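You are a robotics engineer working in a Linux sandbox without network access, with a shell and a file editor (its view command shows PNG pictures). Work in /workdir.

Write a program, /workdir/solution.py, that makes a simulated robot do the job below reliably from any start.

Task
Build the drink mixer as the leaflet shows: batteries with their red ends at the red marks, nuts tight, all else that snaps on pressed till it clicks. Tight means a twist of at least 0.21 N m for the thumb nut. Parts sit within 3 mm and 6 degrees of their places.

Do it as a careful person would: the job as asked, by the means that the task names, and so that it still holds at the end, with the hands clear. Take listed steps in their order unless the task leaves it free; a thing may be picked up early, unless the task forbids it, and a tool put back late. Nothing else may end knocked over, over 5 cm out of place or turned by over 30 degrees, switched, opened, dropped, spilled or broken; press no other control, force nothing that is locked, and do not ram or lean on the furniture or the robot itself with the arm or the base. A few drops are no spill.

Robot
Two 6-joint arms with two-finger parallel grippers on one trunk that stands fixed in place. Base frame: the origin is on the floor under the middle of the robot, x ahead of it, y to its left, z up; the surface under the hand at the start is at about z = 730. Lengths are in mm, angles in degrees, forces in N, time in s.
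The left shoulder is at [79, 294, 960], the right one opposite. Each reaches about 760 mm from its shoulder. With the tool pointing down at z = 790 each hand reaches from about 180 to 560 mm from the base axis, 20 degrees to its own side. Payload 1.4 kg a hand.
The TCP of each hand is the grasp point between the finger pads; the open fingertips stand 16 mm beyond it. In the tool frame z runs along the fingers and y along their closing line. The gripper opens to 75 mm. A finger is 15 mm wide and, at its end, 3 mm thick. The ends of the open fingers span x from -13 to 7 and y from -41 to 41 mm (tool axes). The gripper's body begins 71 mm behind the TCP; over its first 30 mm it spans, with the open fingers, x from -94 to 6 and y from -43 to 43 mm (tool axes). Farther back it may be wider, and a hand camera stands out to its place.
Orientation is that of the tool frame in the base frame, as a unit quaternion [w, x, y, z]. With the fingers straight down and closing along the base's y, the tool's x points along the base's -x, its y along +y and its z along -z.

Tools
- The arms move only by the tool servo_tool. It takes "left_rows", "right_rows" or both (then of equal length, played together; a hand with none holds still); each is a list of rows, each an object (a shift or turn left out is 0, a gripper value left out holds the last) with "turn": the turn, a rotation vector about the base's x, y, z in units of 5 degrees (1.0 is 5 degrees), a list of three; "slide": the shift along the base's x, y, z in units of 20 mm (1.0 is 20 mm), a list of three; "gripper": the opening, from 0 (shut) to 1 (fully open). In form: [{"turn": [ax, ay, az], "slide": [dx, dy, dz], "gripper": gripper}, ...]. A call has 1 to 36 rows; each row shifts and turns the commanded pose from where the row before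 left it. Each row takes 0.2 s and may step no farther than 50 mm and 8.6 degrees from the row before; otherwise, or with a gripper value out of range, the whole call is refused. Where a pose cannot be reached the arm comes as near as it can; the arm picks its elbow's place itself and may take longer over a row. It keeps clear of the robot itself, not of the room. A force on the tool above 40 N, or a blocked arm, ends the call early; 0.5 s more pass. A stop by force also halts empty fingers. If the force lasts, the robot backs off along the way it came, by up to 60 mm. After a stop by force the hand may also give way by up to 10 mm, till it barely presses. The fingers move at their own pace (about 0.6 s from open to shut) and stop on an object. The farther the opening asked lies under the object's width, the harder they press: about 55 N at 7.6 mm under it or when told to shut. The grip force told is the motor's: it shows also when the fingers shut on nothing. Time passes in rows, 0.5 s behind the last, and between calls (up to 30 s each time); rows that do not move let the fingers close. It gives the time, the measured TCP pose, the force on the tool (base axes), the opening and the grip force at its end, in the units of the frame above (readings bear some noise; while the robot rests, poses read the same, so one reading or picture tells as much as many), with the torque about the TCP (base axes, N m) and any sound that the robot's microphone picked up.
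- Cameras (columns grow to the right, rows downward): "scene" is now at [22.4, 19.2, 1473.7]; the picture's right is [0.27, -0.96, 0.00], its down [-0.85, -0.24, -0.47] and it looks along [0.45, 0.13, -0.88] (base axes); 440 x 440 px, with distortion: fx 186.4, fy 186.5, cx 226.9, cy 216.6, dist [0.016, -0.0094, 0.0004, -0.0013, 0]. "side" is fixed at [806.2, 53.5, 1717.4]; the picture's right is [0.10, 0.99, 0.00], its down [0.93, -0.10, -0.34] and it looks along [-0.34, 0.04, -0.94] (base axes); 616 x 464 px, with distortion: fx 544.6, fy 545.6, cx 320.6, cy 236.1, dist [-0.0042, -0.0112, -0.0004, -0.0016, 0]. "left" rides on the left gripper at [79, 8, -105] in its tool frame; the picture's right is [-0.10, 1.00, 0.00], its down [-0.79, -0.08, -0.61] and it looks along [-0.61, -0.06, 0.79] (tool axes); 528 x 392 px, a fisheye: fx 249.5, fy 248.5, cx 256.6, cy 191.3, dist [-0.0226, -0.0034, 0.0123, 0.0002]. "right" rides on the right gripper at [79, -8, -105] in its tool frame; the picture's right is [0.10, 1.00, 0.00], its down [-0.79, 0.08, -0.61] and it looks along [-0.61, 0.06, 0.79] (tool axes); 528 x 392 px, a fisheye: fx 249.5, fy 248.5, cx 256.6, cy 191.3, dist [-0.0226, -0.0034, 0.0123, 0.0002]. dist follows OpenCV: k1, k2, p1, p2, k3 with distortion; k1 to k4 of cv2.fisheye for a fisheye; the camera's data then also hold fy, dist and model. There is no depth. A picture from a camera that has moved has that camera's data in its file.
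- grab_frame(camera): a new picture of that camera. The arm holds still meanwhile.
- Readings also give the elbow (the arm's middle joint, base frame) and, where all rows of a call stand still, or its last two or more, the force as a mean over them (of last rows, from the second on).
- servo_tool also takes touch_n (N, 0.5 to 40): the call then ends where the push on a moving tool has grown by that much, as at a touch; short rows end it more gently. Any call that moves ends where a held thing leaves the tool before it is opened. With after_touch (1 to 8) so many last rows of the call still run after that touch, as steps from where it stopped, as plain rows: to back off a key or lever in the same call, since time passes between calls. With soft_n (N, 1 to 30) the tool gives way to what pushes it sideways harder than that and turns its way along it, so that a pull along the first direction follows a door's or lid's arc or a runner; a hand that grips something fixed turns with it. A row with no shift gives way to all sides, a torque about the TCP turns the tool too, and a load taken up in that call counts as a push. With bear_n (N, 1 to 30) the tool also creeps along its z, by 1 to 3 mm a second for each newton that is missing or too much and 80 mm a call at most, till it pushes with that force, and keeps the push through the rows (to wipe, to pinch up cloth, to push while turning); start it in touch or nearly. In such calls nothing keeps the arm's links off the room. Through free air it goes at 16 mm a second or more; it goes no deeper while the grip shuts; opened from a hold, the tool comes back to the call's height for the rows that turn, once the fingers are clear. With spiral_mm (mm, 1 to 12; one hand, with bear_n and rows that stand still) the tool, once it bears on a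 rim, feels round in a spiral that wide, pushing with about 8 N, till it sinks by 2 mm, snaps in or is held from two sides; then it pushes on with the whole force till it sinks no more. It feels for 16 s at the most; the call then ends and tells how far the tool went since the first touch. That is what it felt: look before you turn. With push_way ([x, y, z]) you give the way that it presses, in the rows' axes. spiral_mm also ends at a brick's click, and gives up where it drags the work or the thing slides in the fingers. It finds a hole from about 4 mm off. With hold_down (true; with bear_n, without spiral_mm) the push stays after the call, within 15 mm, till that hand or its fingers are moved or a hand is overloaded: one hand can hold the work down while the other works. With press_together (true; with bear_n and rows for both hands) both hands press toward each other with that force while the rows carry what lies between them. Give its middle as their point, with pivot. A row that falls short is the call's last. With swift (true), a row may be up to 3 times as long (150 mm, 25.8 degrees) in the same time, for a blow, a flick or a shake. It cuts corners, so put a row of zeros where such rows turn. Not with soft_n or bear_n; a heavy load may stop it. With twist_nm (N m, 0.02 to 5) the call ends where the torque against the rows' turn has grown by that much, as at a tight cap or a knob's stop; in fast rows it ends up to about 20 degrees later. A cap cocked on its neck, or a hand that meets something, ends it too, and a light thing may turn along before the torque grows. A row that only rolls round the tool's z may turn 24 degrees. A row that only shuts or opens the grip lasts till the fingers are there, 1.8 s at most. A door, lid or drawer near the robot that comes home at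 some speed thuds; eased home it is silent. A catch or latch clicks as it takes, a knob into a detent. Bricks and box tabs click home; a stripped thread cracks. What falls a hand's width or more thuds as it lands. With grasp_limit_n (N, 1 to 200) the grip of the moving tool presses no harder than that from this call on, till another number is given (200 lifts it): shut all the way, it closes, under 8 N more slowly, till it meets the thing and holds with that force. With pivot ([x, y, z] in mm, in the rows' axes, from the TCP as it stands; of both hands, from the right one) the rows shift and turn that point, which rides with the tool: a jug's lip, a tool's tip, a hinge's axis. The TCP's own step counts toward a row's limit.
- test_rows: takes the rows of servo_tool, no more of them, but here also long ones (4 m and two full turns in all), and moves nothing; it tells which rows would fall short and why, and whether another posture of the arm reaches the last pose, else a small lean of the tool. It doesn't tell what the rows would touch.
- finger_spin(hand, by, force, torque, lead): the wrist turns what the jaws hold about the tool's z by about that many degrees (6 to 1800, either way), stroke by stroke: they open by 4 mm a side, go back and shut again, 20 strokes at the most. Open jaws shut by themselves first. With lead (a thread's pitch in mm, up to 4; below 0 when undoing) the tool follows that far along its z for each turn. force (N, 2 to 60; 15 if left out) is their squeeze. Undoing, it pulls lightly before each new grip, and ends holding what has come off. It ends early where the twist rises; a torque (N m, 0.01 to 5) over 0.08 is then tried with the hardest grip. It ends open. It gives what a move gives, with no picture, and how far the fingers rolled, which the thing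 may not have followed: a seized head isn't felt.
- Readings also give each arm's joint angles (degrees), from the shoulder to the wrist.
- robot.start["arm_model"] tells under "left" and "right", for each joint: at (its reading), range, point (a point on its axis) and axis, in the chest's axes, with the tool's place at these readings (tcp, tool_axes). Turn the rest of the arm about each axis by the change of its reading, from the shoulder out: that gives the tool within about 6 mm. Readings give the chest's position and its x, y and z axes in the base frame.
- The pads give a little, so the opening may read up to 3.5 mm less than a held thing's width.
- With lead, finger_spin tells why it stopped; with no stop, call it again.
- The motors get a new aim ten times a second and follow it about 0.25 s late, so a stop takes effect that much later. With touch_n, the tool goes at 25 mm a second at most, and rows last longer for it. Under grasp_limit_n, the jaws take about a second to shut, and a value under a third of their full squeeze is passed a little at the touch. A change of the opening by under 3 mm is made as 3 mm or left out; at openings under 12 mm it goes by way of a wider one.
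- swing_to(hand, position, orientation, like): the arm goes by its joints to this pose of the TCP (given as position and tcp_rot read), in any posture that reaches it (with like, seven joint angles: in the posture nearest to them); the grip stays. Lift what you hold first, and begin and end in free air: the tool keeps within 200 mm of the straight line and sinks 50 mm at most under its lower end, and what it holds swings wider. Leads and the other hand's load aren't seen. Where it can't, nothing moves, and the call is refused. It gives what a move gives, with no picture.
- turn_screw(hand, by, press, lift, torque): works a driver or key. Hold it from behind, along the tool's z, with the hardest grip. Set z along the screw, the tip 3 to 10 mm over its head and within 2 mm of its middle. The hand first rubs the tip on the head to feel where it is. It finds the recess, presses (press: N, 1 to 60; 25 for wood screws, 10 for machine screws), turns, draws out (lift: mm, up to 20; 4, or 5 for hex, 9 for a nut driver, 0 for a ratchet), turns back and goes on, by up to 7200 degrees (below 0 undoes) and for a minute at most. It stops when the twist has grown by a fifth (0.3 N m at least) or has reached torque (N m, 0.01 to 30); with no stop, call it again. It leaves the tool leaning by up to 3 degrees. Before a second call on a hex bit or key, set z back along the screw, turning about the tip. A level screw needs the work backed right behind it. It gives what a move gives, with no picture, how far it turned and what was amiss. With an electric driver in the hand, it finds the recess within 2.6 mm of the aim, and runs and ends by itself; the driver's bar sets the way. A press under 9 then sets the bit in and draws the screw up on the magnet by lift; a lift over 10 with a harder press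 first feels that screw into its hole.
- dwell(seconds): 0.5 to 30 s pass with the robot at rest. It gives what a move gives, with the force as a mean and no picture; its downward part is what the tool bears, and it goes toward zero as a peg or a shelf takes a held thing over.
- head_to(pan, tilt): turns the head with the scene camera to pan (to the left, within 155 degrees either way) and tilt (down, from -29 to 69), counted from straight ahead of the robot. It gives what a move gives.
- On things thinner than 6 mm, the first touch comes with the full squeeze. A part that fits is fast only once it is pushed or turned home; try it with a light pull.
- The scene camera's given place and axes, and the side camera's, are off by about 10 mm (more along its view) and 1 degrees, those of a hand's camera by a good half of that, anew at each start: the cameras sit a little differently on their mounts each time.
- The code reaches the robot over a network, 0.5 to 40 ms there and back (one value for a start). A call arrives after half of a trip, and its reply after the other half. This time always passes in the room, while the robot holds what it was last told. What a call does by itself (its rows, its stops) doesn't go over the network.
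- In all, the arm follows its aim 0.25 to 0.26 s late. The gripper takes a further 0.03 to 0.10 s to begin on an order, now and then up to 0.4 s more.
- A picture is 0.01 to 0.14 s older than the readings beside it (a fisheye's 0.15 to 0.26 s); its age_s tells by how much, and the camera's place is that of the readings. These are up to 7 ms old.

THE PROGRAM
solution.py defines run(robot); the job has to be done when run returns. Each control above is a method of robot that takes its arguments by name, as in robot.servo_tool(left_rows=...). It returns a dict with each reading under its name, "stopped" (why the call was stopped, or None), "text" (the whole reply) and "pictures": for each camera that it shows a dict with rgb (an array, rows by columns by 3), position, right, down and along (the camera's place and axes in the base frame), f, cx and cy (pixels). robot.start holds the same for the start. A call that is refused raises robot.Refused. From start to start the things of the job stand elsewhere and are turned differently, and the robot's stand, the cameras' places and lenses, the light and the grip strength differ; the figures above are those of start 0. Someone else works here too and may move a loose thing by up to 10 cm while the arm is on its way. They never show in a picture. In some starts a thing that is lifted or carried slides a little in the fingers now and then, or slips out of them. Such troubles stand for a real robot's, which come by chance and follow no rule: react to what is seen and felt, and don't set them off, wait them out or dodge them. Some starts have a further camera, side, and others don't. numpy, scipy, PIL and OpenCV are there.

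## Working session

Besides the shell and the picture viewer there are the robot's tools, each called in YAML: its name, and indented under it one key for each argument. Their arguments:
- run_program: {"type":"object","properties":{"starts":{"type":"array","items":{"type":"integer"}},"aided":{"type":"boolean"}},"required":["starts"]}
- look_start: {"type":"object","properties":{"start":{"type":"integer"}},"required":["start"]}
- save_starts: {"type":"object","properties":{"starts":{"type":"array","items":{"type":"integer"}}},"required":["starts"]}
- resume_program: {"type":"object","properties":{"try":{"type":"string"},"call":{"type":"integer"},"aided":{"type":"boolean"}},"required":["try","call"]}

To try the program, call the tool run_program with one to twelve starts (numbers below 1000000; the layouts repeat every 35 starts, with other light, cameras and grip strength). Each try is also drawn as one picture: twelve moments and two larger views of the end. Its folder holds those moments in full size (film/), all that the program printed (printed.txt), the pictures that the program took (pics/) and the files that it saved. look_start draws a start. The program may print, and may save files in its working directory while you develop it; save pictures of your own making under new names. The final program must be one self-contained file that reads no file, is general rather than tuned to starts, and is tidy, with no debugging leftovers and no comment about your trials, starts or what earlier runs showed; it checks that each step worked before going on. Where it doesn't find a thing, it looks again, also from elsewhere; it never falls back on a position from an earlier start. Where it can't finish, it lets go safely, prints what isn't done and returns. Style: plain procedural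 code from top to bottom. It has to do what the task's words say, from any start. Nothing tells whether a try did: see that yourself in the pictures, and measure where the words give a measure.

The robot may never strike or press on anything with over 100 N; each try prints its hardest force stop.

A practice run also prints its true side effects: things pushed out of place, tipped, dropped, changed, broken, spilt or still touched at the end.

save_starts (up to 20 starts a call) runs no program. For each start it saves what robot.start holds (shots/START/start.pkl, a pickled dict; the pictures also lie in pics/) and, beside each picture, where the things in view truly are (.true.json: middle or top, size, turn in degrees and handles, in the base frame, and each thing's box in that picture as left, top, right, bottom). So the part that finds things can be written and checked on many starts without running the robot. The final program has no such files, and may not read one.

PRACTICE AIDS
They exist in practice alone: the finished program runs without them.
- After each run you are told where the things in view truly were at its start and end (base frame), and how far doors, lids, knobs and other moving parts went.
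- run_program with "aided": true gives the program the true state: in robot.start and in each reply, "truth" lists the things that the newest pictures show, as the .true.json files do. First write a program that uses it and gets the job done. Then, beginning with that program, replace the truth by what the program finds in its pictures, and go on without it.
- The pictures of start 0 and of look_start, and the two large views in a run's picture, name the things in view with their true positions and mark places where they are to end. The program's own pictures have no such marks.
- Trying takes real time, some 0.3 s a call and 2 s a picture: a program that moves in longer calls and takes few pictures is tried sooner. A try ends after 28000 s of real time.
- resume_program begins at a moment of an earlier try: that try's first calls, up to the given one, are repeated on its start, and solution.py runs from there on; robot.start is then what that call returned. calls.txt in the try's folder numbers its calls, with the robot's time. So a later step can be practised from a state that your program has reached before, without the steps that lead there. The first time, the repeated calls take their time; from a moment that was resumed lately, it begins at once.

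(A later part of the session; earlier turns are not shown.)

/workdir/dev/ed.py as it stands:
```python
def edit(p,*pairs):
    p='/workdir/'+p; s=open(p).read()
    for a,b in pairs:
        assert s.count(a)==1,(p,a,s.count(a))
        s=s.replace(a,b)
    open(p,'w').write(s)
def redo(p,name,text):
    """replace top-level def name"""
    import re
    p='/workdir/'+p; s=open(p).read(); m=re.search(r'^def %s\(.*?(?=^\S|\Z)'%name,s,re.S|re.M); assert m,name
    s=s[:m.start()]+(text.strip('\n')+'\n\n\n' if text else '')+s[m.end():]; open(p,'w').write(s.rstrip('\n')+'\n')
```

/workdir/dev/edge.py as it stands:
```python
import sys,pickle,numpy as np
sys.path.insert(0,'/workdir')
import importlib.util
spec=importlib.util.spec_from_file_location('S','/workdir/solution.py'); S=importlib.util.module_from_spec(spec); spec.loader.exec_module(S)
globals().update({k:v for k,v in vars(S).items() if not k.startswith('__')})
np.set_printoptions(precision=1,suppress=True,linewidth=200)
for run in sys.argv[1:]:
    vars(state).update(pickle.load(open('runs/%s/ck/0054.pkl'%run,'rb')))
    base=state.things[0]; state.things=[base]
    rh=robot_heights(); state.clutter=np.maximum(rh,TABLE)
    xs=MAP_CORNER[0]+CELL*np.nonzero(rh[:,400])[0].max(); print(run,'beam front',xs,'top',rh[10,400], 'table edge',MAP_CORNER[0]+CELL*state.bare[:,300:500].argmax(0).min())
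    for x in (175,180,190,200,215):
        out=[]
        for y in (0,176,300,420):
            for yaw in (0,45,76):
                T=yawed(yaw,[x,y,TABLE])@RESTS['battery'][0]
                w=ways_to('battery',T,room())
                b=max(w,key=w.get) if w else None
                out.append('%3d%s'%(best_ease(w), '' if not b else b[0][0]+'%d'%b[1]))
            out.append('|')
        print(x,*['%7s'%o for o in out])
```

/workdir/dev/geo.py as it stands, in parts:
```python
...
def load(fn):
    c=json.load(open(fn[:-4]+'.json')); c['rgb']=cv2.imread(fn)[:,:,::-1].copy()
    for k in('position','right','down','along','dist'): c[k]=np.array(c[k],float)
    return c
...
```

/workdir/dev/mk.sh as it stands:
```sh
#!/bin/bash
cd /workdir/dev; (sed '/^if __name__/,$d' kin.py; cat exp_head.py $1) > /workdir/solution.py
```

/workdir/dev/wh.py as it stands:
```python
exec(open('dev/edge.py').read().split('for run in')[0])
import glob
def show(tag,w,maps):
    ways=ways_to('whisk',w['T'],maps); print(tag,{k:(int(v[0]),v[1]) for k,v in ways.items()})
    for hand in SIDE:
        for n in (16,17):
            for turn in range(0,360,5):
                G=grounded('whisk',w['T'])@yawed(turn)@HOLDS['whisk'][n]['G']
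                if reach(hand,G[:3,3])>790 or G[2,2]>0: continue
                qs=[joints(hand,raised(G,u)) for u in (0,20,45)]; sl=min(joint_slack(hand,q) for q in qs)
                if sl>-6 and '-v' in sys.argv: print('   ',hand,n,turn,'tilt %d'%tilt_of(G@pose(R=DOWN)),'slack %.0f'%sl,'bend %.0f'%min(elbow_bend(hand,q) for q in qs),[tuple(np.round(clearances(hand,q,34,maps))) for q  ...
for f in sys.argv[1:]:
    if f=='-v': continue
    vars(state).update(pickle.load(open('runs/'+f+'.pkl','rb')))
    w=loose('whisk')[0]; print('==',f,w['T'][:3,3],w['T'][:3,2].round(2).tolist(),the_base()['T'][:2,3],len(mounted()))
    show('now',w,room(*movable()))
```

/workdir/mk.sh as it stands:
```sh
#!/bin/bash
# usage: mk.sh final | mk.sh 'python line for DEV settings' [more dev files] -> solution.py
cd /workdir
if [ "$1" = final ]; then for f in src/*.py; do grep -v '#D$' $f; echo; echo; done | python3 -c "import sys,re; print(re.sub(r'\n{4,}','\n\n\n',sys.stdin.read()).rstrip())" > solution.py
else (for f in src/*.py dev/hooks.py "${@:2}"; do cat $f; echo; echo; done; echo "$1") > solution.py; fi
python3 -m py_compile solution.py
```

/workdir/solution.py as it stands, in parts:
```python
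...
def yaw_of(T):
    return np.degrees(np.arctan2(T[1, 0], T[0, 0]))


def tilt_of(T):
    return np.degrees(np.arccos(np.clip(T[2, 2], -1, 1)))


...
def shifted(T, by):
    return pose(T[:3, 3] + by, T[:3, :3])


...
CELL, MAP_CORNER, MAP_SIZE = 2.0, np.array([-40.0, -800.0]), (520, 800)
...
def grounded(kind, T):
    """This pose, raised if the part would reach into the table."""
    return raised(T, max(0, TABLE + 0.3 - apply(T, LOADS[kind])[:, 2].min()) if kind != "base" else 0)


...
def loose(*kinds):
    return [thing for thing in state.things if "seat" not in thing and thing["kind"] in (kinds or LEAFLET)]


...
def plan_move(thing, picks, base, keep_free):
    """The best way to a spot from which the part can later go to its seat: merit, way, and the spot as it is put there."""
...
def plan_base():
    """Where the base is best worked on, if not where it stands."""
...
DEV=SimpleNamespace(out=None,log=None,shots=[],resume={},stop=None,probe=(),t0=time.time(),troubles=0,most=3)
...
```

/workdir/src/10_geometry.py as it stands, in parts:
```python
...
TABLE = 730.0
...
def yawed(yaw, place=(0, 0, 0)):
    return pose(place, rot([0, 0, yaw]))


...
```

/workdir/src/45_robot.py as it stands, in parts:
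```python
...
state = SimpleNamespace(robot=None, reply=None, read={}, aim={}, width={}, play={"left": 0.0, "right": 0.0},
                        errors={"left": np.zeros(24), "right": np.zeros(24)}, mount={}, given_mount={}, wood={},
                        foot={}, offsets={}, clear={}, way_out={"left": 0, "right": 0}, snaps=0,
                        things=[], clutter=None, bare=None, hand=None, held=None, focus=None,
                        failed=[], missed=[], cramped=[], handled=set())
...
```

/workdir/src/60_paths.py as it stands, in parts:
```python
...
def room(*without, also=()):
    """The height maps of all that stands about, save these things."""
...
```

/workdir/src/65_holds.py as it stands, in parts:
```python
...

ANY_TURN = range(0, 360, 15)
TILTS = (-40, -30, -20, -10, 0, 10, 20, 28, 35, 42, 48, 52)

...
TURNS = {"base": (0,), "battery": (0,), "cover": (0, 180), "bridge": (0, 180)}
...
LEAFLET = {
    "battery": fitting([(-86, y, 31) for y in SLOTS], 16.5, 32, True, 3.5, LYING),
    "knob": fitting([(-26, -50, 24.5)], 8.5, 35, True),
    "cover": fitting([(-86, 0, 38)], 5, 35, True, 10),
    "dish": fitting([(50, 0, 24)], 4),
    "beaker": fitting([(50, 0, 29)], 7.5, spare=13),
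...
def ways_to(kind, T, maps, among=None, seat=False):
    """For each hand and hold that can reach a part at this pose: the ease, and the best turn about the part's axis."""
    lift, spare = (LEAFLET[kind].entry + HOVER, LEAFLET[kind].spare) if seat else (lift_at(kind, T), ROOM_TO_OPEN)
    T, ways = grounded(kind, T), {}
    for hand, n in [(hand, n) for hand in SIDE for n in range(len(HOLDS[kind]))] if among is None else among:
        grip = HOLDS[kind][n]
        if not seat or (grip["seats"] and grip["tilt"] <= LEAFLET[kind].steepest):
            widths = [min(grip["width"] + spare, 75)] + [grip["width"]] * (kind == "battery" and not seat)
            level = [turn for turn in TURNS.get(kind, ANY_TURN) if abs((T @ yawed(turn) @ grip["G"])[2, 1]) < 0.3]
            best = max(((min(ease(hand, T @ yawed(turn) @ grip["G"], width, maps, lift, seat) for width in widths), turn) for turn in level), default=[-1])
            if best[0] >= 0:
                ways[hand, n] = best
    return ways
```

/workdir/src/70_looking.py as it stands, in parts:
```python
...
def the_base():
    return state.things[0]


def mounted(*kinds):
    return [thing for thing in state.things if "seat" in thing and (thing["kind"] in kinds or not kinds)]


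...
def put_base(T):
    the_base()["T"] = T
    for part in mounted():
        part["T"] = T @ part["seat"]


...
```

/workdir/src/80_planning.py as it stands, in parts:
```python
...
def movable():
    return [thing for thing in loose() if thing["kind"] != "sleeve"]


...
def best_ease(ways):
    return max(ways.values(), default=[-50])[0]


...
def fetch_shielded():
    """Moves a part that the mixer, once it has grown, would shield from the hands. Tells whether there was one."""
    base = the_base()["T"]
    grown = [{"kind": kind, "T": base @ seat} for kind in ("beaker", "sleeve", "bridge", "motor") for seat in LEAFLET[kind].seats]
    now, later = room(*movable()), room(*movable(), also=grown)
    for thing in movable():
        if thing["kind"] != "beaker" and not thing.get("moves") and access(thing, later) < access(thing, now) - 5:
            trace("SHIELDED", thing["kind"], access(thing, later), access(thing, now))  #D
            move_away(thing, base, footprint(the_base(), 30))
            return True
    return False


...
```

```bash
cd /workdir && grep -h "whisk\|BASE" runs/058_start*/trace.txt; ./mk.sh final; cat >> dev/wh.py <<'EOF'
    if not mounted():
        for goal in ([430,15],[424,14]):
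            state.things=[t for t in state.things if t['kind'] not in LEAFLET or t is w]
            put_base(yawed(-89,[*goal,TABLE]))
            show('moved base',w,room(w))
            grown=[{'kind':k,'T':the_base()['T']@s} for k in ('beaker','sleeve','bridge','ring','nut') for s in LEAFLET[k].seats]
            show('grown',w,room(w,also=grown))
EOF
sed -i "s/if sl>-6 and/if sl>-16 and hand=='right' and tilt_of(G@pose(R=DOWN))<56 and/" dev/wh.py; python3 dev/wh.py -v 058_start378/ck/0054 058_start273/ck/0054 2>&1 | sed 's/np.float64//g; s/np.int64//g'; grep -n "def leeway" -A8 src/*.py
```

```text
54 found whisk 0.45@657,-125,741 0.16@162,463,738
54 found whisk 0.49@659,-125,741 0.18@164,462,738
== 058_start378/ck/0054 [ 659.9 -125.6  741.3] [-0.23, 0.97, 0.04] [544.3  13.6] 0
now {}
    right 17 0 tilt 2 slack -13 bend 14 ((-1), (-1)) ease -1
    right 17 5 tilt 5 slack -13 bend 14 ((-1), (-1)) ease -1
    right 17 10 tilt 10 slack -13 bend 14 ((-1), (-1)) ease -1
    right 17 15 tilt 15 slack -13 bend 14 ((2), (-1)) ease -1
    right 17 20 tilt 20 slack -13 bend 14 ((15), (-1)) ease -1
    right 17 25 tilt 25 slack -14 bend 14 ((15), (-1)) ease -1
    right 17 305 tilt 55 slack 53 bend 80 ((-1), (-1)) ease -1
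    right 17 310 tilt 50 slack 46 bend 73 ((-1), (-1)) ease -1
    right 17 315 tilt 45 slack 37 bend 64 ((-1), (-1)) ease -1
    right 17 320 tilt 40 slack 25 bend 52 ((-1), (-1)) ease -1
    right 17 325 tilt 35 slack 6 bend 33 ((0), (7)) ease 16
    right 17 330 tilt 30 slack -13 bend 14 ((-1), (10)) ease -1
    right 17 335 tilt 25 slack -13 bend 14 ((-1), (7)) ease -1
    right 17 340 tilt 20 slack -13 bend 14 ((-1), (0)) ease -1
    right 17 345 tilt 15 slack -13 bend 14 ((-1), (-1)) ease -1
    right 17 350 tilt 10 slack -13 bend 14 ((-1), (-1)) ease -1
    right 17 355 tilt 5 slack -13 bend 14 ((-1), (-1)) ease -1
moved base {('right', 17): (30, 315)}
    right 17 0 tilt 2 slack -13 bend 14 ((-1), (-1)) ease -1
    right 17 5 tilt 5 slack -13 bend 14 ((-1), (-1)) ease -1
    right 17 10 tilt 10 slack -13 bend 14 ((-1), (2)) ease -1
    right 17 15 tilt 15 slack -13 bend 14 ((-1), (4)) ease -1
    right 17 20 tilt 20 slack -13 bend 14 ((-1), (-1)) ease -1
    right 17 25 tilt 25 slack -14 bend 14 ((-1), (-1)) ease -1
    right 17 305 tilt 55 slack 53 bend 80 ((10), (-1)) ease -1
    right 17 310 tilt 50 slack 46 bend 73 ((10), (-1)) ease -1
    right 17 315 tilt 45 slack 37 bend 64 ((15), (10)) ease 30
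    right 17 320 tilt 40 slack 25 bend 52 ((15), (22)) ease 36
    right 17 325 tilt 35 slack 6 bend 33 ((15), (22)) ease 29
    right 17 330 tilt 30 slack -13 bend 14 ((15), (22)) ease -1
    right 17 335 tilt 25 slack -13 bend 14 ((15), (22)) ease -1
    right 17 340 tilt 20 slack -13 bend 14 ((15), (10)) ease -1
    right 17 345 tilt 15 slack -13 bend 14 ((10), (0)) ease -1
    right 17 350 tilt 10 slack -13 bend 14 ((10), (-1)) ease -1
    right 17 355 tilt 5 slack -13 bend 14 ((7), (-1)) ease -1
grown {('right', 17): (27, 315)}
    right 17 0 tilt 2 slack -13 bend 14 ((-1), (-1)) ease -1
    right 17 5 tilt 5 slack -13 bend 14 ((-1), (-1)) ease -1
    right 17 10 tilt 10 slack -13 bend 14 ((-1), (-1)) ease -1
    right 17 15 tilt 15 slack -13 bend 14 ((-1), (-1)) ease -1
    right 17 20 tilt 20 slack -13 bend 14 ((-1), (-1)) ease -1
    right 17 25 tilt 25 slack -14 bend 14 ((-1), (-1)) ease -1
    right 17 305 tilt 55 slack 53 bend 80 ((10), (-1)) ease -1
    right 17 310 tilt 50 slack 46 bend 73 ((10), (-1)) ease -1
    right 17 315 tilt 45 slack 37 bend 64 ((15), (7)) ease 27
    right 17 320 tilt 40 slack 25 bend 52 ((15), (10)) ease 31
    right 17 325 tilt 35 slack 6 bend 33 ((15), (10)) ease 24
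    right 17 330 tilt 30 slack -13 bend 14 ((15), (10)) ease -1
    right 17 335 tilt 25 slack -13 bend 14 ((15), (2)) ease -1
    right 17 340 tilt 20 slack -13 bend 14 ((15), (-1)) ease -1
    right 17 345 tilt 15 slack -13 bend 14 ((10), (-1)) ease -1
    right 17 350 tilt 10 slack -13 bend 14 ((10), (-1)) ease -1
    right 17 355 tilt 5 slack -13 bend 14 ((7), (-1)) ease -1
moved base {('right', 17): (30, 315)}
    right 17 0 tilt 2 slack -13 bend 14 ((-1), (-1)) ease -1
    right 17 5 tilt 5 slack -13 bend 14 ((-1), (-1)) ease -1
    right 17 10 tilt 10 slack -13 bend 14 ((-1), (2)) ease -1
    right 17 15 tilt 15 slack -13 bend 14 ((-1), (4)) ease -1
    right 17 20 tilt 20 slack -13 bend 14 ((-1), (-1)) ease -1
    right 17 25 tilt 25 slack -14 bend 14 ((-1), (-1)) ease -1
    right 17 305 tilt 55 slack 53 bend 80 ((10), (-1)) ease -1
    right 17 310 tilt 50 slack 46 bend 73 ((10), (-1)) ease -1
    right 17 315 tilt 45 slack 37 bend 64 ((15), (10)) ease 30
    right 17 320 tilt 40 slack 25 bend 52 ((15), (22)) ease 36
    right 17 325 tilt 35 slack 6 bend 33 ((15), (22)) ease 29
    right 17 330 tilt 30 slack -13 bend 14 ((15), (22)) ease -1
    right 17 335 tilt 25 slack -13 bend 14 ((15), (22)) ease -1
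    right 17 340 tilt 20 slack -13 bend 14 ((15), (15)) ease -1
    right 17 345 tilt 15 slack -13 bend 14 ((10), (4)) ease -1
    right 17 350 tilt 10 slack -13 bend 14 ((10), (-1)) ease -1
    right 17 355 tilt 5 slack -13 bend 14 ((10), (-1)) ease -1
grown {('right', 17): (30, 315)}
    right 17 0 tilt 2 slack -13 bend 14 ((-1), (-1)) ease -1
    right 17 5 tilt 5 slack -13 bend 14 ((-1), (-1)) ease -1
    right 17 10 tilt 10 slack -13 bend 14 ((-1), (-1)) ease -1
    right 17 15 tilt 15 slack -13 bend 14 ((-1), (-1)) ease -1
    right 17 20 tilt 20 slack -13 bend 14 ((-1), (-1)) ease -1
    right 17 25 tilt 25 slack -14 bend 14 ((-1), (-1)) ease -1
    right 17 305 tilt 55 slack 53 bend 80 ((10), (-1)) ease -1
    right 17 310 tilt 50 slack 46 bend 73 ((10), (-1)) ease -1
    right 17 315 tilt 45 slack 37 bend 64 ((15), (10)) ease 30
    right 17 320 tilt 40 slack 25 bend 52 ((15), (15)) ease 36
    right 17 325 tilt 35 slack 6 bend 33 ((15), (15)) ease 29
    right 17 330 tilt 30 slack -13 bend 14 ((15), (15)) ease -1
    right 17 335 tilt 25 slack -13 bend 14 ((15), (7)) ease -1
    right 17 340 tilt 20 slack -13 bend 14 ((15), (-1)) ease -1
    right 17 345 tilt 15 slack -13 bend 14 ((10), (-1)) ease -1
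    right 17 350 tilt 10 slack -13 bend 14 ((10), (-1)) ease -1
    right 17 355 tilt 5 slack -13 bend 14 ((10), (-1)) ease -1
== 058_start273/ck/0054 [ 657.6 -125.6  741.1] [-0.23, 0.97, 0.04] [542.1  13.6] 0
now {}
    right 17 0 tilt 2 slack -13 bend 14 ((-1), (-1)) ease -1
    right 17 5 tilt 5 slack -13 bend 14 ((-1), (-1)) ease -1
    right 17 10 tilt 10 slack -13 bend 14 ((-1), (-1)) ease -1
    right 17 15 tilt 15 slack -13 bend 14 ((0), (-1)) ease -1
    right 17 20 tilt 20 slack -13 bend 14 ((10), (-1)) ease -1
    right 17 25 tilt 25 slack -14 bend 14 ((15), (-1)) ease -1
    right 17 305 tilt 55 slack 54 bend 81 ((-1), (-1)) ease -1
    right 17 310 tilt 50 slack 47 bend 74 ((-1), (-1)) ease -1
    right 17 315 tilt 45 slack 38 bend 65 ((-1), (-1)) ease -1
    right 17 320 tilt 40 slack 26 bend 53 ((-1), (-1)) ease -1
    right 17 325 tilt 35 slack 9 bend 36 ((0), (7)) ease 19
    right 17 330 tilt 30 slack -13 bend 14 ((-1), (10)) ease -1
    right 17 335 tilt 25 slack -13 bend 14 ((-1), (10)) ease -1
    right 17 340 tilt 20 slack -13 bend 14 ((-1), (2)) ease -1
    right 17 345 tilt 15 slack -13 bend 14 ((-1), (-1)) ease -1
    right 17 350 tilt 10 slack -13 bend 14 ((-1), (-1)) ease -1
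    right 17 355 tilt 5 slack -13 bend 14 ((-1), (-1)) ease -1
moved base {('right', 17): (30, 315)}
    right 17 0 tilt 2 slack -13 bend 14 ((-1), (-1)) ease -1
    right 17 5 tilt 5 slack -13 bend 14 ((-1), (-1)) ease -1
    right 17 10 tilt 10 slack -13 bend 14 ((-1), (2)) ease -1
    right 17 15 tilt 15 slack -13 bend 14 ((-1), (4)) ease -1
    right 17 20 tilt 20 slack -13 bend 14 ((-1), (-1)) ease -1
    right 17 25 tilt 25 slack -14 bend 14 ((-1), (-1)) ease -1
    right 17 305 tilt 55 slack 54 bend 81 ((10), (-1)) ease -1
    right 17 310 tilt 50 slack 47 bend 74 ((10), (-1)) ease -1
    right 17 315 tilt 45 slack 38 bend 65 ((15), (10)) ease 30
    right 17 320 tilt 40 slack 26 bend 53 ((15), (22)) ease 36
    right 17 325 tilt 35 slack 9 bend 36 ((15), (22)) ease 33
    right 17 330 tilt 30 slack -13 bend 14 ((15), (22)) ease -1
    right 17 335 tilt 25 slack -13 bend 14 ((15), (22)) ease -1
    right 17 340 tilt 20 slack -13 bend 14 ((10), (10)) ease -1
    right 17 345 tilt 15 slack -13 bend 14 ((10), (-1)) ease -1
    right 17 350 tilt 10 slack -13 bend 14 ((10), (-1)) ease -1
    right 17 355 tilt 5 slack -13 bend 14 ((7), (-1)) ease -1
grown {('right', 17): (18, 315)}
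    right 17 0 tilt 2 slack -13 bend 14 ((-1), (-1)) ease -1
    right 17 5 tilt 5 slack -13 bend 14 ((-1), (-1)) ease -1
    right 17 10 tilt 10 slack -13 bend 14 ((-1), (-1)) ease -1
    right 17 15 tilt 15 slack -13 bend 14 ((-1), (-1)) ease -1
    right 17 20 tilt 20 slack -13 bend 14 ((-1), (-1)) ease -1
    right 17 25 tilt 25 slack -14 bend 14 ((-1), (-1)) ease -1
    right 17 305 tilt 55 slack 54 bend 81 ((10), (-1)) ease -1
    right 17 310 tilt 50 slack 47 bend 74 ((10), (-1)) ease -1
    right 17 315 tilt 45 slack 38 bend 65 ((15), (4)) ease 18
    right 17 320 tilt 40 slack 26 bend 53 ((15), (7)) ease 28
    right 17 325 tilt 35 slack 9 bend 36 ((15), (10)) ease 28
    right 17 330 tilt 30 slack -13 bend 14 ((15), (10)) ease -1
    right 17 335 tilt 25 slack -13 bend 14 ((15), (2)) ease -1
    right 17 340 tilt 20 slack -13 bend 14 ((10), (-1)) ease -1
    right 17 345 tilt 15 slack -13 bend 14 ((10), (-1)) ease -1
    right 17 350 tilt 10 slack -13 bend 14 ((10), (-1)) ease -1
    right 17 355 tilt 5 slack -13 bend 14 ((7), (-1)) ease -1
moved base {('right', 17): (30, 315)}
    right 17 0 tilt 2 slack -13 bend 14 ((-1), (-1)) ease -1
    right 17 5 tilt 5 slack -13 bend 14 ((-1), (-1)) ease -1
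    right 17 10 tilt 10 slack -13 bend 14 ((-1), (2)) ease -1
    right 17 15 tilt 15 slack -13 bend 14 ((-1), (2)) ease -1
    right 17 20 tilt 20 slack -13 bend 14 ((-1), (-1)) ease -1
    right 17 25 tilt 25 slack -14 bend 14 ((-1), (-1)) ease -1
    right 17 305 tilt 55 slack 54 bend 81 ((10), (-1)) ease -1
    right 17 310 tilt 50 slack 47 bend 74 ((10), (-1)) ease -1
    right 17 315 tilt 45 slack 38 bend 65 ((15), (10)) ease 30
    right 17 320 tilt 40 slack 26 bend 53 ((15), (22)) ease 36
    right 17 325 tilt 35 slack 9 bend 36 ((15), (22)) ease 33
    right 17 330 tilt 30 slack -13 bend 14 ((15), (22)) ease -1
    right 17 335 tilt 25 slack -13 bend 14 ((15), (22)) ease -1
    right 17 340 tilt 20 slack -13 bend 14 ((10), (15)) ease -1
    right 17 345 tilt 15 slack -13 bend 14 ((10), (4)) ease -1
    right 17 350 tilt 10 slack -13 bend 14 ((10), (-1)) ease -1
    right 17 355 tilt 5 slack -13 bend 14 ((10), (-1)) ease -1
grown {('right', 17): (30, 315)}
    right 17 0 tilt 2 slack -13 bend 14 ((-1), (-1)) ease -1
    right 17 5 tilt 5 slack -13 bend 14 ((-1), (-1)) ease -1
    right 17 10 tilt 10 slack -13 bend 14 ((-1), (-1)) ease -1
    right 17 15 tilt 15 slack -13 bend 14 ((-1), (-1)) ease -1
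    right 17 20 tilt 20 slack -13 bend 14 ((-1), (-1)) ease -1
    right 17 25 tilt 25 slack -14 bend 14 ((-1), (-1)) ease -1
    right 17 305 tilt 55 slack 54 bend 81 ((10), (-1)) ease -1
    right 17 310 tilt 50 slack 47 bend 74 ((10), (-1)) ease -1
    right 17 315 tilt 45 slack 38 bend 65 ((15), (10)) ease 30
    right 17 320 tilt 40 slack 26 bend 53 ((15), (10)) ease 31
    right 17 325 tilt 35 slack 9 bend 36 ((15), (15)) ease 33
    right 17 330 tilt 30 slack -13 bend 14 ((15), (15)) ease -1
    right 17 335 tilt 25 slack -13 bend 14 ((15), (7)) ease -1
    right 17 340 tilt 20 slack -13 bend 14 ((10), (-1)) ease -1
    right 17 345 tilt 15 slack -13 bend 14 ((10), (-1)) ease -1
    right 17 350 tilt 10 slack -13 bend 14 ((10), (-1)) ease -1
    right 17 355 tilt 5 slack -13 bend 14 ((10), (-1)) ease -1
src/42_find.py:172:def leeway(kind):
src/42_find.py-173-    """How far, in mm and degrees, a part that stands about may be from a first guess."""
src/42_find.py-174-    return [3, 3, 1.2, 1, 1, 6] if kind == "battery" else [3, 3, 1, 0.3, 0.3, 4]
src/42_find.py-175-
src/42_find.py-176-
src/42_find.py-177-def guesses(kind, views, known, count):
src/42_find.py-178-    """Likely poses of a part, batch by batch: on the table each way it can rest, then, if it may have been dropped, on the base."""
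src/42_find.py-179-    for rest in RESTS[kind]:
src/42_find.py-180-        poses = likely_places(kind, rest, views, AREA, count)
```

```bash
cd /workdir && python3 - <<'EOF'
exec(open('dev/ed.py').read())
edit('src/65_holds.py',("""    T, ways = grounded(kind, T), {}
""","""    T, ways = grounded(kind, T), {}
    turns = TURNS.get(kind, FINE_TURN if tilt_of(T) > 45 else ANY_TURN)
"""),("for turn in TURNS.get(kind, ANY_TURN) if abs","for turn in turns if abs"),
("ANY_TURN = range(0, 360, 15)\n","ANY_TURN, FINE_TURN = range(0, 360, 15), range(0, 360, 5)\n"))
EOF
./mk.sh final && diff solution.py final_v1.py; cp solution.py final_v2.py; cat > dev/wh2.py <<'EOF'
exec(open('dev/edge.py').read().split('for run in')[0])
import time
vars(state).update(pickle.load(open('runs/045_start343/ck/1492.pkl','rb')))
w=loose('whisk')[0]
for dx in (0,10,16):
    T0=the_base()['T']; put_base(shifted(T0,[dx,4,0])); t=time.time(); picks=ways_to('whisk',w['T'],room(w)); m=plan_move(w,picks,the_base()['T'],np.zeros(MAP_SIZE,bool)) if picks and dx<12 else None
    print(dx,picks,m and (m[0],m[1],m[2][:3,3]),'%.1fs'%(time.time()-t)); put_base(T0)
vars(state).update(pickle.load(open('runs/058_start378/ck/0054.pkl','rb')))
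t=time.time(); g=plan_base(); print(g[:2,3],yaw_of(g),'%.1fs'%(time.time()-t))
EOF
timeout 120 python3 dev/wh2.py
```

```text
1241c1241
< ANY_TURN, FINE_TURN = range(0, 360, 15), range(0, 360, 5)
---
> ANY_TURN = range(0, 360, 15)
1338d1337
<     turns = TURNS.get(kind, FINE_TURN if tilt_of(T) > 45 else ANY_TURN)
1343c1342
<             level = [turn for turn in turns if abs((T @ yawed(turn) @ grip["G"])[2, 1]) < 0.3]
---
>             level = [turn for turn in TURNS.get(kind, ANY_TURN) if abs((T @ yawed(turn) @ grip["G"])[2, 1]) < 0.3]
1733,1734d1731
<         if kind == "sleeve" and is_beside_post(hand, seat):
<             return False
0 {('right', 17): (np.float64(36.153663469808805), 320)} (np.float64(38.30775828762164), ('right', 17), array([230. ,  14. , 740.5])) 4.8s
10 {('right', 17): (np.float64(22.648411908719055), 325)} (np.float64(35.60670797540369), ('right', 17), array([230. ,  14. , 740.5])) 1.3s
16 {('right', 17): (np.float64(7.6484119087190585), 325)} None 0.2s
[444.3  13.6] -91.80039869275159 14.2s
```

```bash
cd /workdir && python3 - <<'EOF'
exec(open('dev/ed.py').read())
edit('src/80_planning.py',('for kind in ("beaker", "sleeve", "bridge", "motor") for seat','for kind in ("beaker", "sleeve", "bridge", "nut", "motor") for seat'))
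EOF
./mk.sh final; cat > dev/wh3.py <<'EOF'
exec(open('dev/edge.py').read().split('for run in')[0])
for f in ('058_start378','058_start273'):
    vars(state).update(pickle.load(open('runs/%s/ck/0054.pkl'%f,'rb')))
    w=loose('whisk')[0]; g=plan_base(); print(f,g[:2,3],'%.0f'%yaw_of(g))
    for yaw in (-92,-88):
      for x in (424,434,444,454,464):
        put_base(yawed(yaw,[x,14,TABLE])); out=[]
        for kinds in ((),('bridge','motor'),('beaker','sleeve','bridge','nut','motor')):
            grown=[{'kind':k,'T':the_base()['T']@s} for k in kinds for s in LEAFLET[k].seats]
            out.append('%3d'%best_ease(ways_to('whisk',w['T'],room(*movable(),also=grown))))
        print('  ',yaw,x,*out)
EOF
timeout 150 python3 dev/wh3.py
```

```text
058_start378 [444.3  13.6] -92
   -92 424  36  36  36
   -92 434  36  36  28
   -92 444  36  21   6
   -92 454  36 -50 -50
   -92 464  31 -50 -50
   -88 424  36  36  31
   -88 434  36  31  21
   -88 444  36  12 -50
   -88 454  36 -50 -50
   -88 464  28 -50 -50
058_start273 [442.1  13.6] -92
   -92 424  36  36  36
   -92 434  36  32  27
   -92 444  36  24 -50
   -92 454  36 -50 -50
   -92 464  32 -50 -50
   -88 424  36  36  32
   -88 434  36  28  24
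   -88 444  36   9 -50
   -88 454  36 -50 -50
   -88 464  24 -50 -50
```

```bash
cd /workdir && ./mk.sh final && cp solution.py final_v2.py && grep -c "trace\|DEV\|#D" solution.py
```

```text
0
```

run_program:
  starts: [380,381,382,383,384,385,386,387,413]

```text
start 380: the program ran to its end; ended at 2662 s after 1926 calls; force stops 0; side effects: none; picture: runs/059_start380/film.png
truly, at the start (base frame, mm): mixer base middle [501.0, -70.0, 815.0], turned -91.0 degrees; drip dish middle [541.0, 205.0, 736.0], turned 48.0 degrees; steel beaker middle [542.0, 113.0, 775.0], turned -97.0 degrees; motor bridge middle [435.0, -255.0, 736.0], turned 0.0 degrees; post sleeve middle [425.0, -397.0, 795.0], turned -90.0 degrees; buffer ring middle [548.0, -285.0, 734.0], turned -171.0 degrees; post sleeve middle [475.0, -397.0, 795.0], turned -90.0 degrees; buffer ring middle [247.0, -91.0, 734.0], turned 11.0 degrees; whisk middle [363.0, -198.0, 786.0], turned -73.0 degrees; mixer battery middle [381.0, -28.0, 737.0], turned -84.0 degrees; mixer battery middle [235.0, 10.0, 737.0], turned -49.0 degrees; mixer battery middle [355.0, -138.0, 737.0], turned -168.0 degrees; mixer battery middle [604.0, 17.0, 737.0], turned -92.0 degrees; thumb nut middle [236.0, -279.0, 737.0], turned -72.0 degrees; thumb nut middle [536.0, -340.0, 737.0], turned -59.0 degrees; battery cover middle [267.0, 210.0, 740.0], turned -89.0 degrees
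truly, at the end (base frame, mm): mixer base middle [472.0, -65.0, 815.0], turned -78.0 degrees; drip dish middle [482.0, -113.0, 760.0], turned 48.0 degrees; steel beaker middle [482.0, -113.0, 804.0], turned -86.0 degrees; motor bridge middle [482.0, -114.0, 874.0], turned -79.0 degrees; post sleeve middle [472.0, -61.0, 811.0], turned 71.0 degrees; buffer ring middle [494.0, -167.0, 884.0], turned 112.0 degrees; post sleeve middle [494.0, -167.0, 811.0], turned 39.0 degrees; buffer ring middle [472.0, -61.0, 884.0], turned -42.0 degrees; whisk middle [482.0, -114.0, 836.0], turned -33.0 degrees; mixer battery middle [414.0, 11.0, 761.0], turned -78.0 degrees; mixer battery middle [469.0, 22.0, 761.0], turned -78.0 degrees; mixer battery middle [441.0, 16.0, 761.0], turned -78.0 degrees; mixer battery middle [496.0, 28.0, 761.0], turned -78.0 degrees; thumb nut middle [472.0, -61.0, 896.0], turned 109.0 degrees; thumb nut middle [494.0, -167.0, 896.0], turned 97.0 degrees; battery cover middle [455.0, 19.0, 778.0], turned -78.0 degrees
Trouble: the battery is not where it was
The mixer is built.

start 381: the program ran to its end; ended at 2340 s after 1699 calls; force stops 0; side effects: none; picture: runs/059_start381/film.png
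truly, at the start (base frame, mm): mixer base middle [540.0, 78.0, 815.0], turned -90.0 degrees; drip dish middle [601.0, 339.0, 736.0], turned 84.0 degrees; steel beaker middle [355.0, 154.0, 775.0], turned 70.0 degrees; motor bridge middle [345.0, -80.0, 736.0], turned -40.0 degrees; post sleeve middle [475.0, -247.0, 795.0], turned -90.0 degrees; buffer ring middle [429.0, 146.0, 734.0], turned -56.0 degrees; post sleeve middle [525.0, -247.0, 795.0], turned -90.0 degrees; buffer ring middle [648.0, 110.0, 734.0], turned -166.0 degrees; whisk middle [604.0, -109.0, 786.0], turned 142.0 degrees; mixer battery middle [392.0, 22.0, 737.0], turned 87.0 degrees; mixer battery middle [654.0, 203.0, 737.0], turned 62.0 degrees; mixer battery middle [312.0, 24.0, 737.0], turned 171.0 degrees; mixer battery middle [337.0, 244.0, 737.0], turned -29.0 degrees; thumb nut middle [322.0, -254.0, 737.0], turned -175.0 degrees; thumb nut middle [522.0, -142.0, 737.0], turned -85.0 degrees; battery cover middle [413.0, 382.0, 740.0], turned -78.0 degrees
truly, at the end (base frame, mm): mixer base middle [498.0, 49.0, 815.0], turned -100.0 degrees; drip dish middle [489.0, -1.0, 760.0], turned 133.0 degrees; steel beaker middle [489.0, -1.0, 804.0], turned 44.0 degrees; motor bridge middle [490.0, 0.0, 874.0], turned 80.0 degrees; post sleeve middle [481.0, -53.0, 811.0], turned -24.0 degrees; buffer ring middle [481.0, -54.0, 884.0], turned -6.0 degrees; post sleeve middle [499.0, 54.0, 811.0], turned 3.0 degrees; buffer ring middle [499.0, 53.0, 884.0], turned -115.0 degrees; whisk middle [490.0, 0.0, 836.0], turned 147.0 degrees; mixer battery middle [471.0, 141.0, 761.0], turned -100.0 degrees; mixer battery middle [498.0, 136.0, 762.0], turned -100.0 degrees; mixer battery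 middle [554.0, 127.0, 761.0], turned -100.0 degrees; mixer battery middle [526.0, 132.0, 761.0], turned -100.0 degrees; thumb nut middle [480.0, -53.0, 896.0], turned -176.0 degrees; thumb nut middle [499.0, 53.0, 896.0], turned -43.0 degrees; battery cover middle [512.0, 134.0, 778.0], turned -99.0 degrees
The mixer is built.

start 382: the program ran to its end; ended at 2221 s after 1634 calls; force stops 0; side effects: none; picture: runs/059_start382/film.png
truly, at the start (base frame, mm): mixer base middle [510.0, -64.0, 815.0], turned -101.0 degrees; drip dish middle [554.0, 231.0, 736.0], turned -103.0 degrees; steel beaker middle [549.0, 124.0, 775.0], turned -85.0 degrees; motor bridge middle [253.0, -382.0, 736.0], turned -31.0 degrees; post sleeve middle [425.0, -397.0, 795.0], turned -90.0 degrees; buffer ring middle [261.0, -145.0, 734.0], turned -139.0 degrees; post sleeve middle [475.0, -397.0, 795.0], turned -90.0 degrees; buffer ring middle [323.0, -46.0, 734.0], turned 123.0 degrees; whisk middle [287.0, -197.0, 786.0], turned 55.0 degrees; mixer battery middle [334.0, 85.0, 737.0], turned 17.0 degrees; mixer battery middle [346.0, -103.0, 737.0], turned 10.0 degrees; mixer battery middle [244.0, -64.0, 737.0], turned 166.0 degrees; mixer battery middle [649.0, 224.0, 737.0], turned 26.0 degrees; thumb nut middle [417.0, -288.0, 737.0], turned 27.0 degrees; thumb nut middle [440.0, -340.0, 737.0], turned -71.0 degrees; battery cover middle [440.0, 202.0, 740.0], turned 89.0 degrees
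truly, at the end (base frame, mm): mixer base middle [481.0, -58.0, 815.0], turned -85.0 degrees; drip dish middle [487.0, -108.0, 760.0], turned -154.0 degrees; steel beaker middle [486.0, -107.0, 804.0], turned 174.0 degrees; motor bridge middle [486.0, -107.0, 874.0], turned -85.0 degrees; post sleeve middle [490.0, -161.0, 811.0], turned 50.0 degrees; buffer ring middle [481.0, -53.0, 884.0], turned -105.0 degrees; post sleeve middle [481.0, -53.0, 811.0], turned 64.0 degrees; buffer ring middle [490.0, -161.0, 884.0], turned -156.0 degrees; whisk middle [486.0, -107.0, 836.0], turned 74.0 degrees; mixer battery middle [488.0, 29.0, 761.0], turned -85.0 degrees; mixer battery middle [460.0, 27.0, 761.0], turned -86.0 degrees; mixer battery middle [516.0, 32.0, 761.0], turned -86.0 degrees; mixer battery middle [432.0, 25.0, 761.0], turned -85.0 degrees; thumb nut middle [489.0, -161.0, 896.0], turned 100.0 degrees; thumb nut middle [481.0, -54.0, 896.0], turned 117.0 degrees; battery cover middle [474.0, 28.0, 778.0], turned 95.0 degrees
The mixer is built.

start 383: the program ran to its end; ended at 2692 s after 1991 calls; force stops 0; side effects: none; picture: runs/059_start383/film.png
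truly, at the start (base frame, mm): mixer base middle [530.0, 133.0, 815.0], turned -94.0 degrees; drip dish middle [641.0, 389.0, 736.0], turned -9.0 degrees; steel beaker middle [328.0, 271.0, 775.0], turned -94.0 degrees; motor bridge middle [473.0, -57.0, 736.0], turned -5.0 degrees; post sleeve middle [425.0, -197.0, 795.0], turned -90.0 degrees; buffer ring middle [298.0, 51.0, 734.0], turned 119.0 degrees; post sleeve middle [475.0, -197.0, 795.0], turned -90.0 degrees; buffer ring middle [594.0, -49.0, 734.0], turned 83.0 degrees; whisk middle [556.0, -197.0, 786.0], turned 106.0 degrees; mixer battery middle [403.0, 227.0, 737.0], turned -5.0 degrees; mixer battery middle [384.0, 402.0, 737.0], turned -153.0 degrees; mixer battery middle [367.0, 69.0, 737.0], turned -133.0 degrees; mixer battery middle [504.0, 385.0, 737.0], turned 15.0 degrees; thumb nut middle [292.0, -159.0, 737.0], turned -54.0 degrees; thumb nut middle [517.0, -122.0, 737.0], turned -169.0 degrees; battery cover middle [221.0, 395.0, 740.0], turned 101.0 degrees
truly, at the end (base frame, mm): mixer base middle [499.0, 53.0, 815.0], turned -103.0 degrees; drip dish middle [488.0, 5.0, 760.0], turned 20.0 degrees; steel beaker middle [486.0, 3.0, 804.0], turned 151.0 degrees; motor bridge middle [487.0, 5.0, 874.0], turned -104.0 degrees; post sleeve middle [474.0, -49.0, 811.0], turned -128.0 degrees; buffer ring middle [500.0, 56.0, 884.0], turned 151.0 degrees; post sleeve middle [500.0, 57.0, 811.0], turned -118.0 degrees; buffer ring middle [474.0, -49.0, 884.0], turned 98.0 degrees; whisk middle [488.0, 4.0, 836.0], turned 140.0 degrees; mixer battery middle [559.0, 127.0, 761.0], turned -104.0 degrees; mixer battery middle [478.0, 146.0, 761.0], turned -104.0 degrees; mixer battery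 middle [505.0, 139.0, 761.0], turned -104.0 degrees; mixer battery middle [532.0, 133.0, 761.0], turned -104.0 degrees; thumb nut middle [475.0, -49.0, 896.0], turned 156.0 degrees; thumb nut middle [500.0, 56.0, 896.0], turned -155.0 degrees; battery cover middle [519.0, 136.0, 778.0], turned -103.0 degrees
The mixer is built.

start 384: the program ran to its end; ended at 2552 s after 1820 calls; force stops 0; side effects: none; picture: runs/059_start384/film.png
truly, at the start (base frame, mm): mixer base middle [490.0, -72.0, 815.0], turned -90.0 degrees; drip dish middle [546.0, 196.0, 736.0], turned -56.0 degrees; steel beaker middle [555.0, 107.0, 775.0], turned -92.0 degrees; motor bridge middle [527.0, -281.0, 736.0], turned 5.0 degrees; post sleeve middle [425.0, -397.0, 795.0], turned -90.0 degrees; buffer ring middle [362.0, -337.0, 734.0], turned -101.0 degrees; post sleeve middle [475.0, -397.0, 795.0], turned -90.0 degrees; buffer ring middle [333.0, -45.0, 734.0], turned -166.0 degrees; whisk middle [411.0, -265.0, 786.0], turned -123.0 degrees; mixer battery middle [333.0, -203.0, 737.0], turned 88.0 degrees; mixer battery middle [609.0, -68.0, 737.0], turned -120.0 degrees; mixer battery middle [200.0, -13.0, 737.0], turned 126.0 degrees; mixer battery middle [251.0, -95.0, 737.0], turned -12.0 degrees; thumb nut middle [311.0, -384.0, 737.0], turned -148.0 degrees; thumb nut middle [473.0, -352.0, 737.0], turned 154.0 degrees; battery cover middle [273.0, 172.0, 740.0], turned 94.0 degrees
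truly, at the end (base frame, mm): mixer base middle [462.0, -68.0, 815.0], turned -76.0 degrees; drip dish middle [473.0, -118.0, 760.0], turned -56.0 degrees; steel beaker middle [474.0, -116.0, 804.0], turned -81.0 degrees; motor bridge middle [475.0, -116.0, 874.0], turned -76.0 degrees; post sleeve middle [487.0, -169.0, 811.0], turned 27.0 degrees; buffer ring middle [460.0, -64.0, 884.0], turned -25.0 degrees; post sleeve middle [462.0, -64.0, 811.0], turned -45.0 degrees; buffer ring middle [487.0, -169.0, 884.0], turned 131.0 degrees; whisk middle [475.0, -117.0, 836.0], turned -20.0 degrees; mixer battery middle [401.0, 6.0, 761.0], turned -76.0 degrees; mixer battery middle [483.0, 25.0, 761.0], turned -76.0 degrees; mixer battery middle [428.0, 12.0, 761.0], turned -77.0 degrees; mixer battery middle [455.0, 19.0, 761.0], turned -76.0 degrees; thumb nut middle [487.0, -169.0, 896.0], turned -16.0 degrees; thumb nut middle [461.0, -64.0, 896.0], turned -24.0 degrees; battery cover middle [442.0, 16.0, 778.0], turned 104.0 degrees
Trouble: the battery is not where it was
The mixer is built.

start 385: the program ran to its end; ended at 2672 s after 1345 calls; force stops 1, the hardest at 40 N; side effects: none; picture: runs/059_start385/film.png
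truly, at the start (base frame, mm): mixer base middle [625.0, 100.0, 815.0], turned 92.0 degrees; drip dish middle [648.0, 399.0, 736.0], turned 178.0 degrees; steel beaker middle [649.0, 299.0, 775.0], turned -89.0 degrees; motor bridge middle [746.0, -124.0, 736.0], turned 83.0 degrees; post sleeve middle [525.0, -197.0, 795.0], turned -90.0 degrees; buffer ring middle [423.0, 442.0, 734.0], turned 5.0 degrees; post sleeve middle [575.0, -197.0, 795.0], turned -90.0 degrees; buffer ring middle [518.0, 232.0, 734.0], turned -134.0 degrees; whisk middle [494.0, 23.0, 786.0], turned 77.0 degrees; mixer battery middle [332.0, 343.0, 737.0], turned 65.0 degrees; mixer battery middle [537.0, 368.0, 737.0], turned -14.0 degrees; mixer battery middle [433.0, 182.0, 737.0], turned 76.0 degrees; mixer battery middle [405.0, 291.0, 737.0], turned 164.0 degrees; thumb nut middle [365.0, -61.0, 737.0], turned 114.0 degrees; thumb nut middle [393.0, -122.0, 737.0], turned 105.0 degrees; battery cover middle [530.0, 413.0, 740.0], turned -90.0 degrees
truly, at the end (base frame, mm): mixer base middle [445.0, -19.0, 815.0], turned 67.0 degrees; drip dish middle [648.0, 399.0, 736.0], turned 178.0 degrees; steel beaker middle [649.0, 299.0, 775.0], turned -89.0 degrees; motor bridge middle [746.0, -124.0, 736.0], turned 83.0 degrees; post sleeve middle [525.0, -197.0, 795.0], turned -90.0 degrees; buffer ring middle [423.0, 442.0, 734.0], turned 5.0 degrees; post sleeve middle [575.0, -197.0, 795.0], turned -90.0 degrees; buffer ring middle [518.0, 232.0, 734.0], turned -134.0 degrees; whisk middle [323.0, 236.0, 786.0], turned -13.0 degrees; mixer battery middle [451.0, -120.0, 770.0], turned 77.0 degrees; mixer battery middle [424.0, -103.0, 761.0], turned 67.0 degrees; mixer battery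 middle [398.0, -92.0, 761.0], turned 67.0 degrees; mixer battery middle [373.0, -81.0, 761.0], turned 67.0 degrees; thumb nut middle [275.0, -6.0, 737.0], turned 83.0 degrees; thumb nut middle [312.0, 58.0, 737.0], turned 90.0 degrees; battery cover middle [531.0, 413.0, 740.0], turned -90.0 degrees
Trouble: the motor is not where it was
Trouble: the battery is not where it was
Trouble: the battery cannot be reached
Trouble: the battery cannot be reached
Trouble: the battery cannot be reached
Trouble: the battery cannot be reached
Trouble: the battery cannot be reached
Trouble: the battery cannot be reached
Trouble: the battery cannot be reached
Trouble: the battery cannot be reached
Trouble: the battery cannot be reached
Trouble: the battery cannot be reached
Trouble: the battery cannot be reached
Trouble: the battery cannot be reached
Not done: battery, knob, cover, dish, beaker, sleeve, check of the beaker, centring of the beaker, bridge, ring, nut, whisk, motor, cap, check of the snap joints

start 386: the program ran to its end; ended at 2257 s after 1633 calls; force stops 0; side effects: none; picture: runs/059_start386/film.png
truly, at the start (base frame, mm): mixer base middle [507.0, -32.0, 815.0], turned -91.0 degrees; drip dish middle [597.0, 276.0, 736.0], turned -105.0 degrees; steel beaker middle [584.0, 176.0, 775.0], turned -86.0 degrees; motor bridge middle [345.0, -202.0, 736.0], turned 89.0 degrees; post sleeve middle [425.0, -347.0, 795.0], turned -90.0 degrees; buffer ring middle [515.0, -216.0, 734.0], turned -10.0 degrees; post sleeve middle [475.0, -347.0, 795.0], turned -90.0 degrees; buffer ring middle [379.0, -102.0, 734.0], turned 131.0 degrees; whisk middle [571.0, -279.0, 786.0], turned 15.0 degrees; mixer battery middle [328.0, 243.0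, 737.0], turned 154.0 degrees; mixer battery middle [424.0, 251.0, 737.0], turned 178.0 degrees; mixer battery middle [367.0, 311.0, 737.0], turned -175.0 degrees; mixer battery middle [294.0, 166.0, 737.0], turned 106.0 degrees; thumb nut middle [225.0, -261.0, 737.0], turned 112.0 degrees; thumb nut middle [456.0, -287.0, 737.0], turned -65.0 degrees; battery cover middle [287.0, 37.0, 740.0], turned 26.0 degrees
truly, at the end (base frame, mm): mixer base middle [449.0, -61.0, 815.0], turned -79.0 degrees; drip dish middle [457.0, -110.0, 760.0], turned -124.0 degrees; steel beaker middle [458.0, -110.0, 804.0], turned -93.0 degrees; motor bridge middle [459.0, -110.0, 874.0], turned -80.0 degrees; post sleeve middle [449.0, -57.0, 811.0], turned -95.0 degrees; buffer ring middle [449.0, -57.0, 884.0], turned -119.0 degrees; post sleeve middle [469.0, -163.0, 811.0], turned 10.0 degrees; buffer ring middle [469.0, -163.0, 884.0], turned -102.0 degrees; whisk middle [459.0, -110.0, 836.0], turned -35.0 degrees; mixer battery middle [420.0, 21.0, 761.0], turned -80.0 degrees; mixer battery middle [392.0, 16.0, 761.0], turned -80.0 degrees; mixer battery middle [447.0, 26.0, 761.0], turned -80.0 degrees; mixer battery middle [475.0, 31.0, 761.0], turned -80.0 degrees; thumb nut middle [449.0, -57.0, 896.0], turned -52.0 degrees; thumb nut middle [469.0, -163.0, 896.0], turned -167.0 degrees; battery cover middle [434.0, 24.0, 778.0], turned 101.0 degrees
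The mixer is built.

start 387: the program ran to its end; ended at 2203 s after 1567 calls; force stops 0; side effects: none; picture: runs/059_start387/film.png
truly, at the start (base frame, mm): mixer base middle [496.0, -7.0, 815.0], turned -86.0 degrees; drip dish middle [569.0, 269.0, 736.0], turned 79.0 degrees; steel beaker middle [557.0, 173.0, 775.0], turned -90.0 degrees; motor bridge middle [263.0, -169.0, 736.0], turned -170.0 degrees; post sleeve middle [425.0, -347.0, 795.0], turned -90.0 degrees; buffer ring middle [336.0, 77.0, 734.0], turned 124.0 degrees; post sleeve middle [475.0, -347.0, 795.0], turned -90.0 degrees; buffer ring middle [382.0, -53.0, 734.0], turned 85.0 degrees; whisk middle [394.0, -194.0, 786.0], turned -14.0 degrees; mixer battery middle [247.0, 225.0, 737.0], turned -126.0 degrees; mixer battery middle [214.0, 32.0, 737.0], turned 16.0 degrees; mixer battery middle [271.0, -33.0, 737.0], turned 19.0 degrees; mixer battery middle [297.0, 139.0, 737.0], turned -133.0 degrees; thumb nut middle [309.0, -357.0, 737.0], turned -34.0 degrees; thumb nut middle [558.0, -204.0, 737.0], turned -5.0 degrees; battery cover middle [424.0, 290.0, 740.0], turned -93.0 degrees
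truly, at the end (base frame, mm): mixer base middle [495.0, -8.0, 815.0], turned -87.0 degrees; drip dish middle [497.0, -57.0, 760.0], turned 73.0 degrees; steel beaker middle [497.0, -57.0, 804.0], turned -130.0 degrees; motor bridge middle [498.0, -58.0, 874.0], turned 93.0 degrees; post sleeve middle [501.0, -112.0, 811.0], turned -100.0 degrees; buffer ring middle [500.0, -112.0, 884.0], turned 115.0 degrees; post sleeve middle [495.0, -4.0, 811.0], turned -115.0 degrees; buffer ring middle [494.0, -4.0, 884.0], turned 120.0 degrees; whisk middle [498.0, -58.0, 836.0], turned -24.0 degrees; mixer battery middle [448.0, 76.0, 761.0], turned -87.0 degrees; mixer battery middle [532.0, 81.0, 761.0], turned -87.0 degrees; mixer battery middle [476.0, 77.0, 761.0], turned -87.0 degrees; mixer battery middle [504.0, 79.0, 761.0], turned -87.0 degrees; thumb nut middle [501.0, -111.0, 896.0], turned 70.0 degrees; thumb nut middle [495.0, -4.0, 896.0], turned -56.0 degrees; battery cover middle [490.0, 78.0, 778.0], turned -87.0 degrees
The mixer is built.

start 413: the program ran to its end; ended at 2508 s after 1861 calls; force stops 0; side effects: none; picture: runs/059_start413/film.png
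truly, at the start (base frame, mm): mixer base middle [540.0, 28.0, 815.0], turned -90.0 degrees; drip dish middle [594.0, 324.0, 736.0], turned -179.0 degrees; steel beaker middle [638.0, 233.0, 775.0], turned 91.0 degrees; motor bridge middle [471.0, -151.0, 736.0], turned 1.0 degrees; post sleeve middle [475.0, -297.0, 795.0], turned -90.0 degrees; buffer ring middle [669.0, -134.0, 734.0], turned -20.0 degrees; post sleeve middle [525.0, -297.0, 795.0], turned -90.0 degrees; buffer ring middle [664.0, 144.0, 734.0], turned -67.0 degrees; whisk middle [645.0, -53.0, 743.0], turned -167.0 degrees; mixer battery middle [312.0, 302.0, 737.0], turned 95.0 degrees; mixer battery middle [426.0, 36.0, 737.0], turned 87.0 degrees; mixer battery middle [406.0, -86.0, 737.0], turned 32.0 degrees; mixer battery middle [395.0, 278.0, 737.0], turned 174.0 degrees; thumb nut middle [357.0, -171.0, 737.0], turned -2.0 degrees; thumb nut middle [558.0, -238.0, 737.0], turned -115.0 degrees; battery cover middle [283.0, 90.0, 740.0], turned -93.0 degrees
truly, at the end (base frame, mm): mixer base middle [448.0, 28.0, 815.0], turned -87.0 degrees; drip dish middle [450.0, -22.0, 760.0], turned 123.0 degrees; steel beaker middle [451.0, -22.0, 804.0], turned 91.0 degrees; motor bridge middle [451.0, -23.0, 874.0], turned -88.0 degrees; post sleeve middle [449.0, 32.0, 811.0], turned -89.0 degrees; buffer ring middle [448.0, 32.0, 884.0], turned 11.0 degrees; post sleeve middle [453.0, -76.0, 811.0], turned -13.0 degrees; buffer ring middle [453.0, -76.0, 884.0], turned -141.0 degrees; whisk middle [450.0, -22.0, 836.0], turned 120.0 degrees; mixer battery middle [458.0, 114.0, 761.0], turned -88.0 degrees; mixer battery middle [402.0, 112.0, 761.0], turned -87.0 degrees; mixer battery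 middle [430.0, 113.0, 761.0], turned -88.0 degrees; mixer battery middle [486.0, 115.0, 761.0], turned -88.0 degrees; thumb nut middle [453.0, -76.0, 896.0], turned -159.0 degrees; thumb nut middle [448.0, 32.0, 896.0], turned 48.0 degrees; battery cover middle [444.0, 114.0, 778.0], turned -88.0 degrees
The mixer is built.
```

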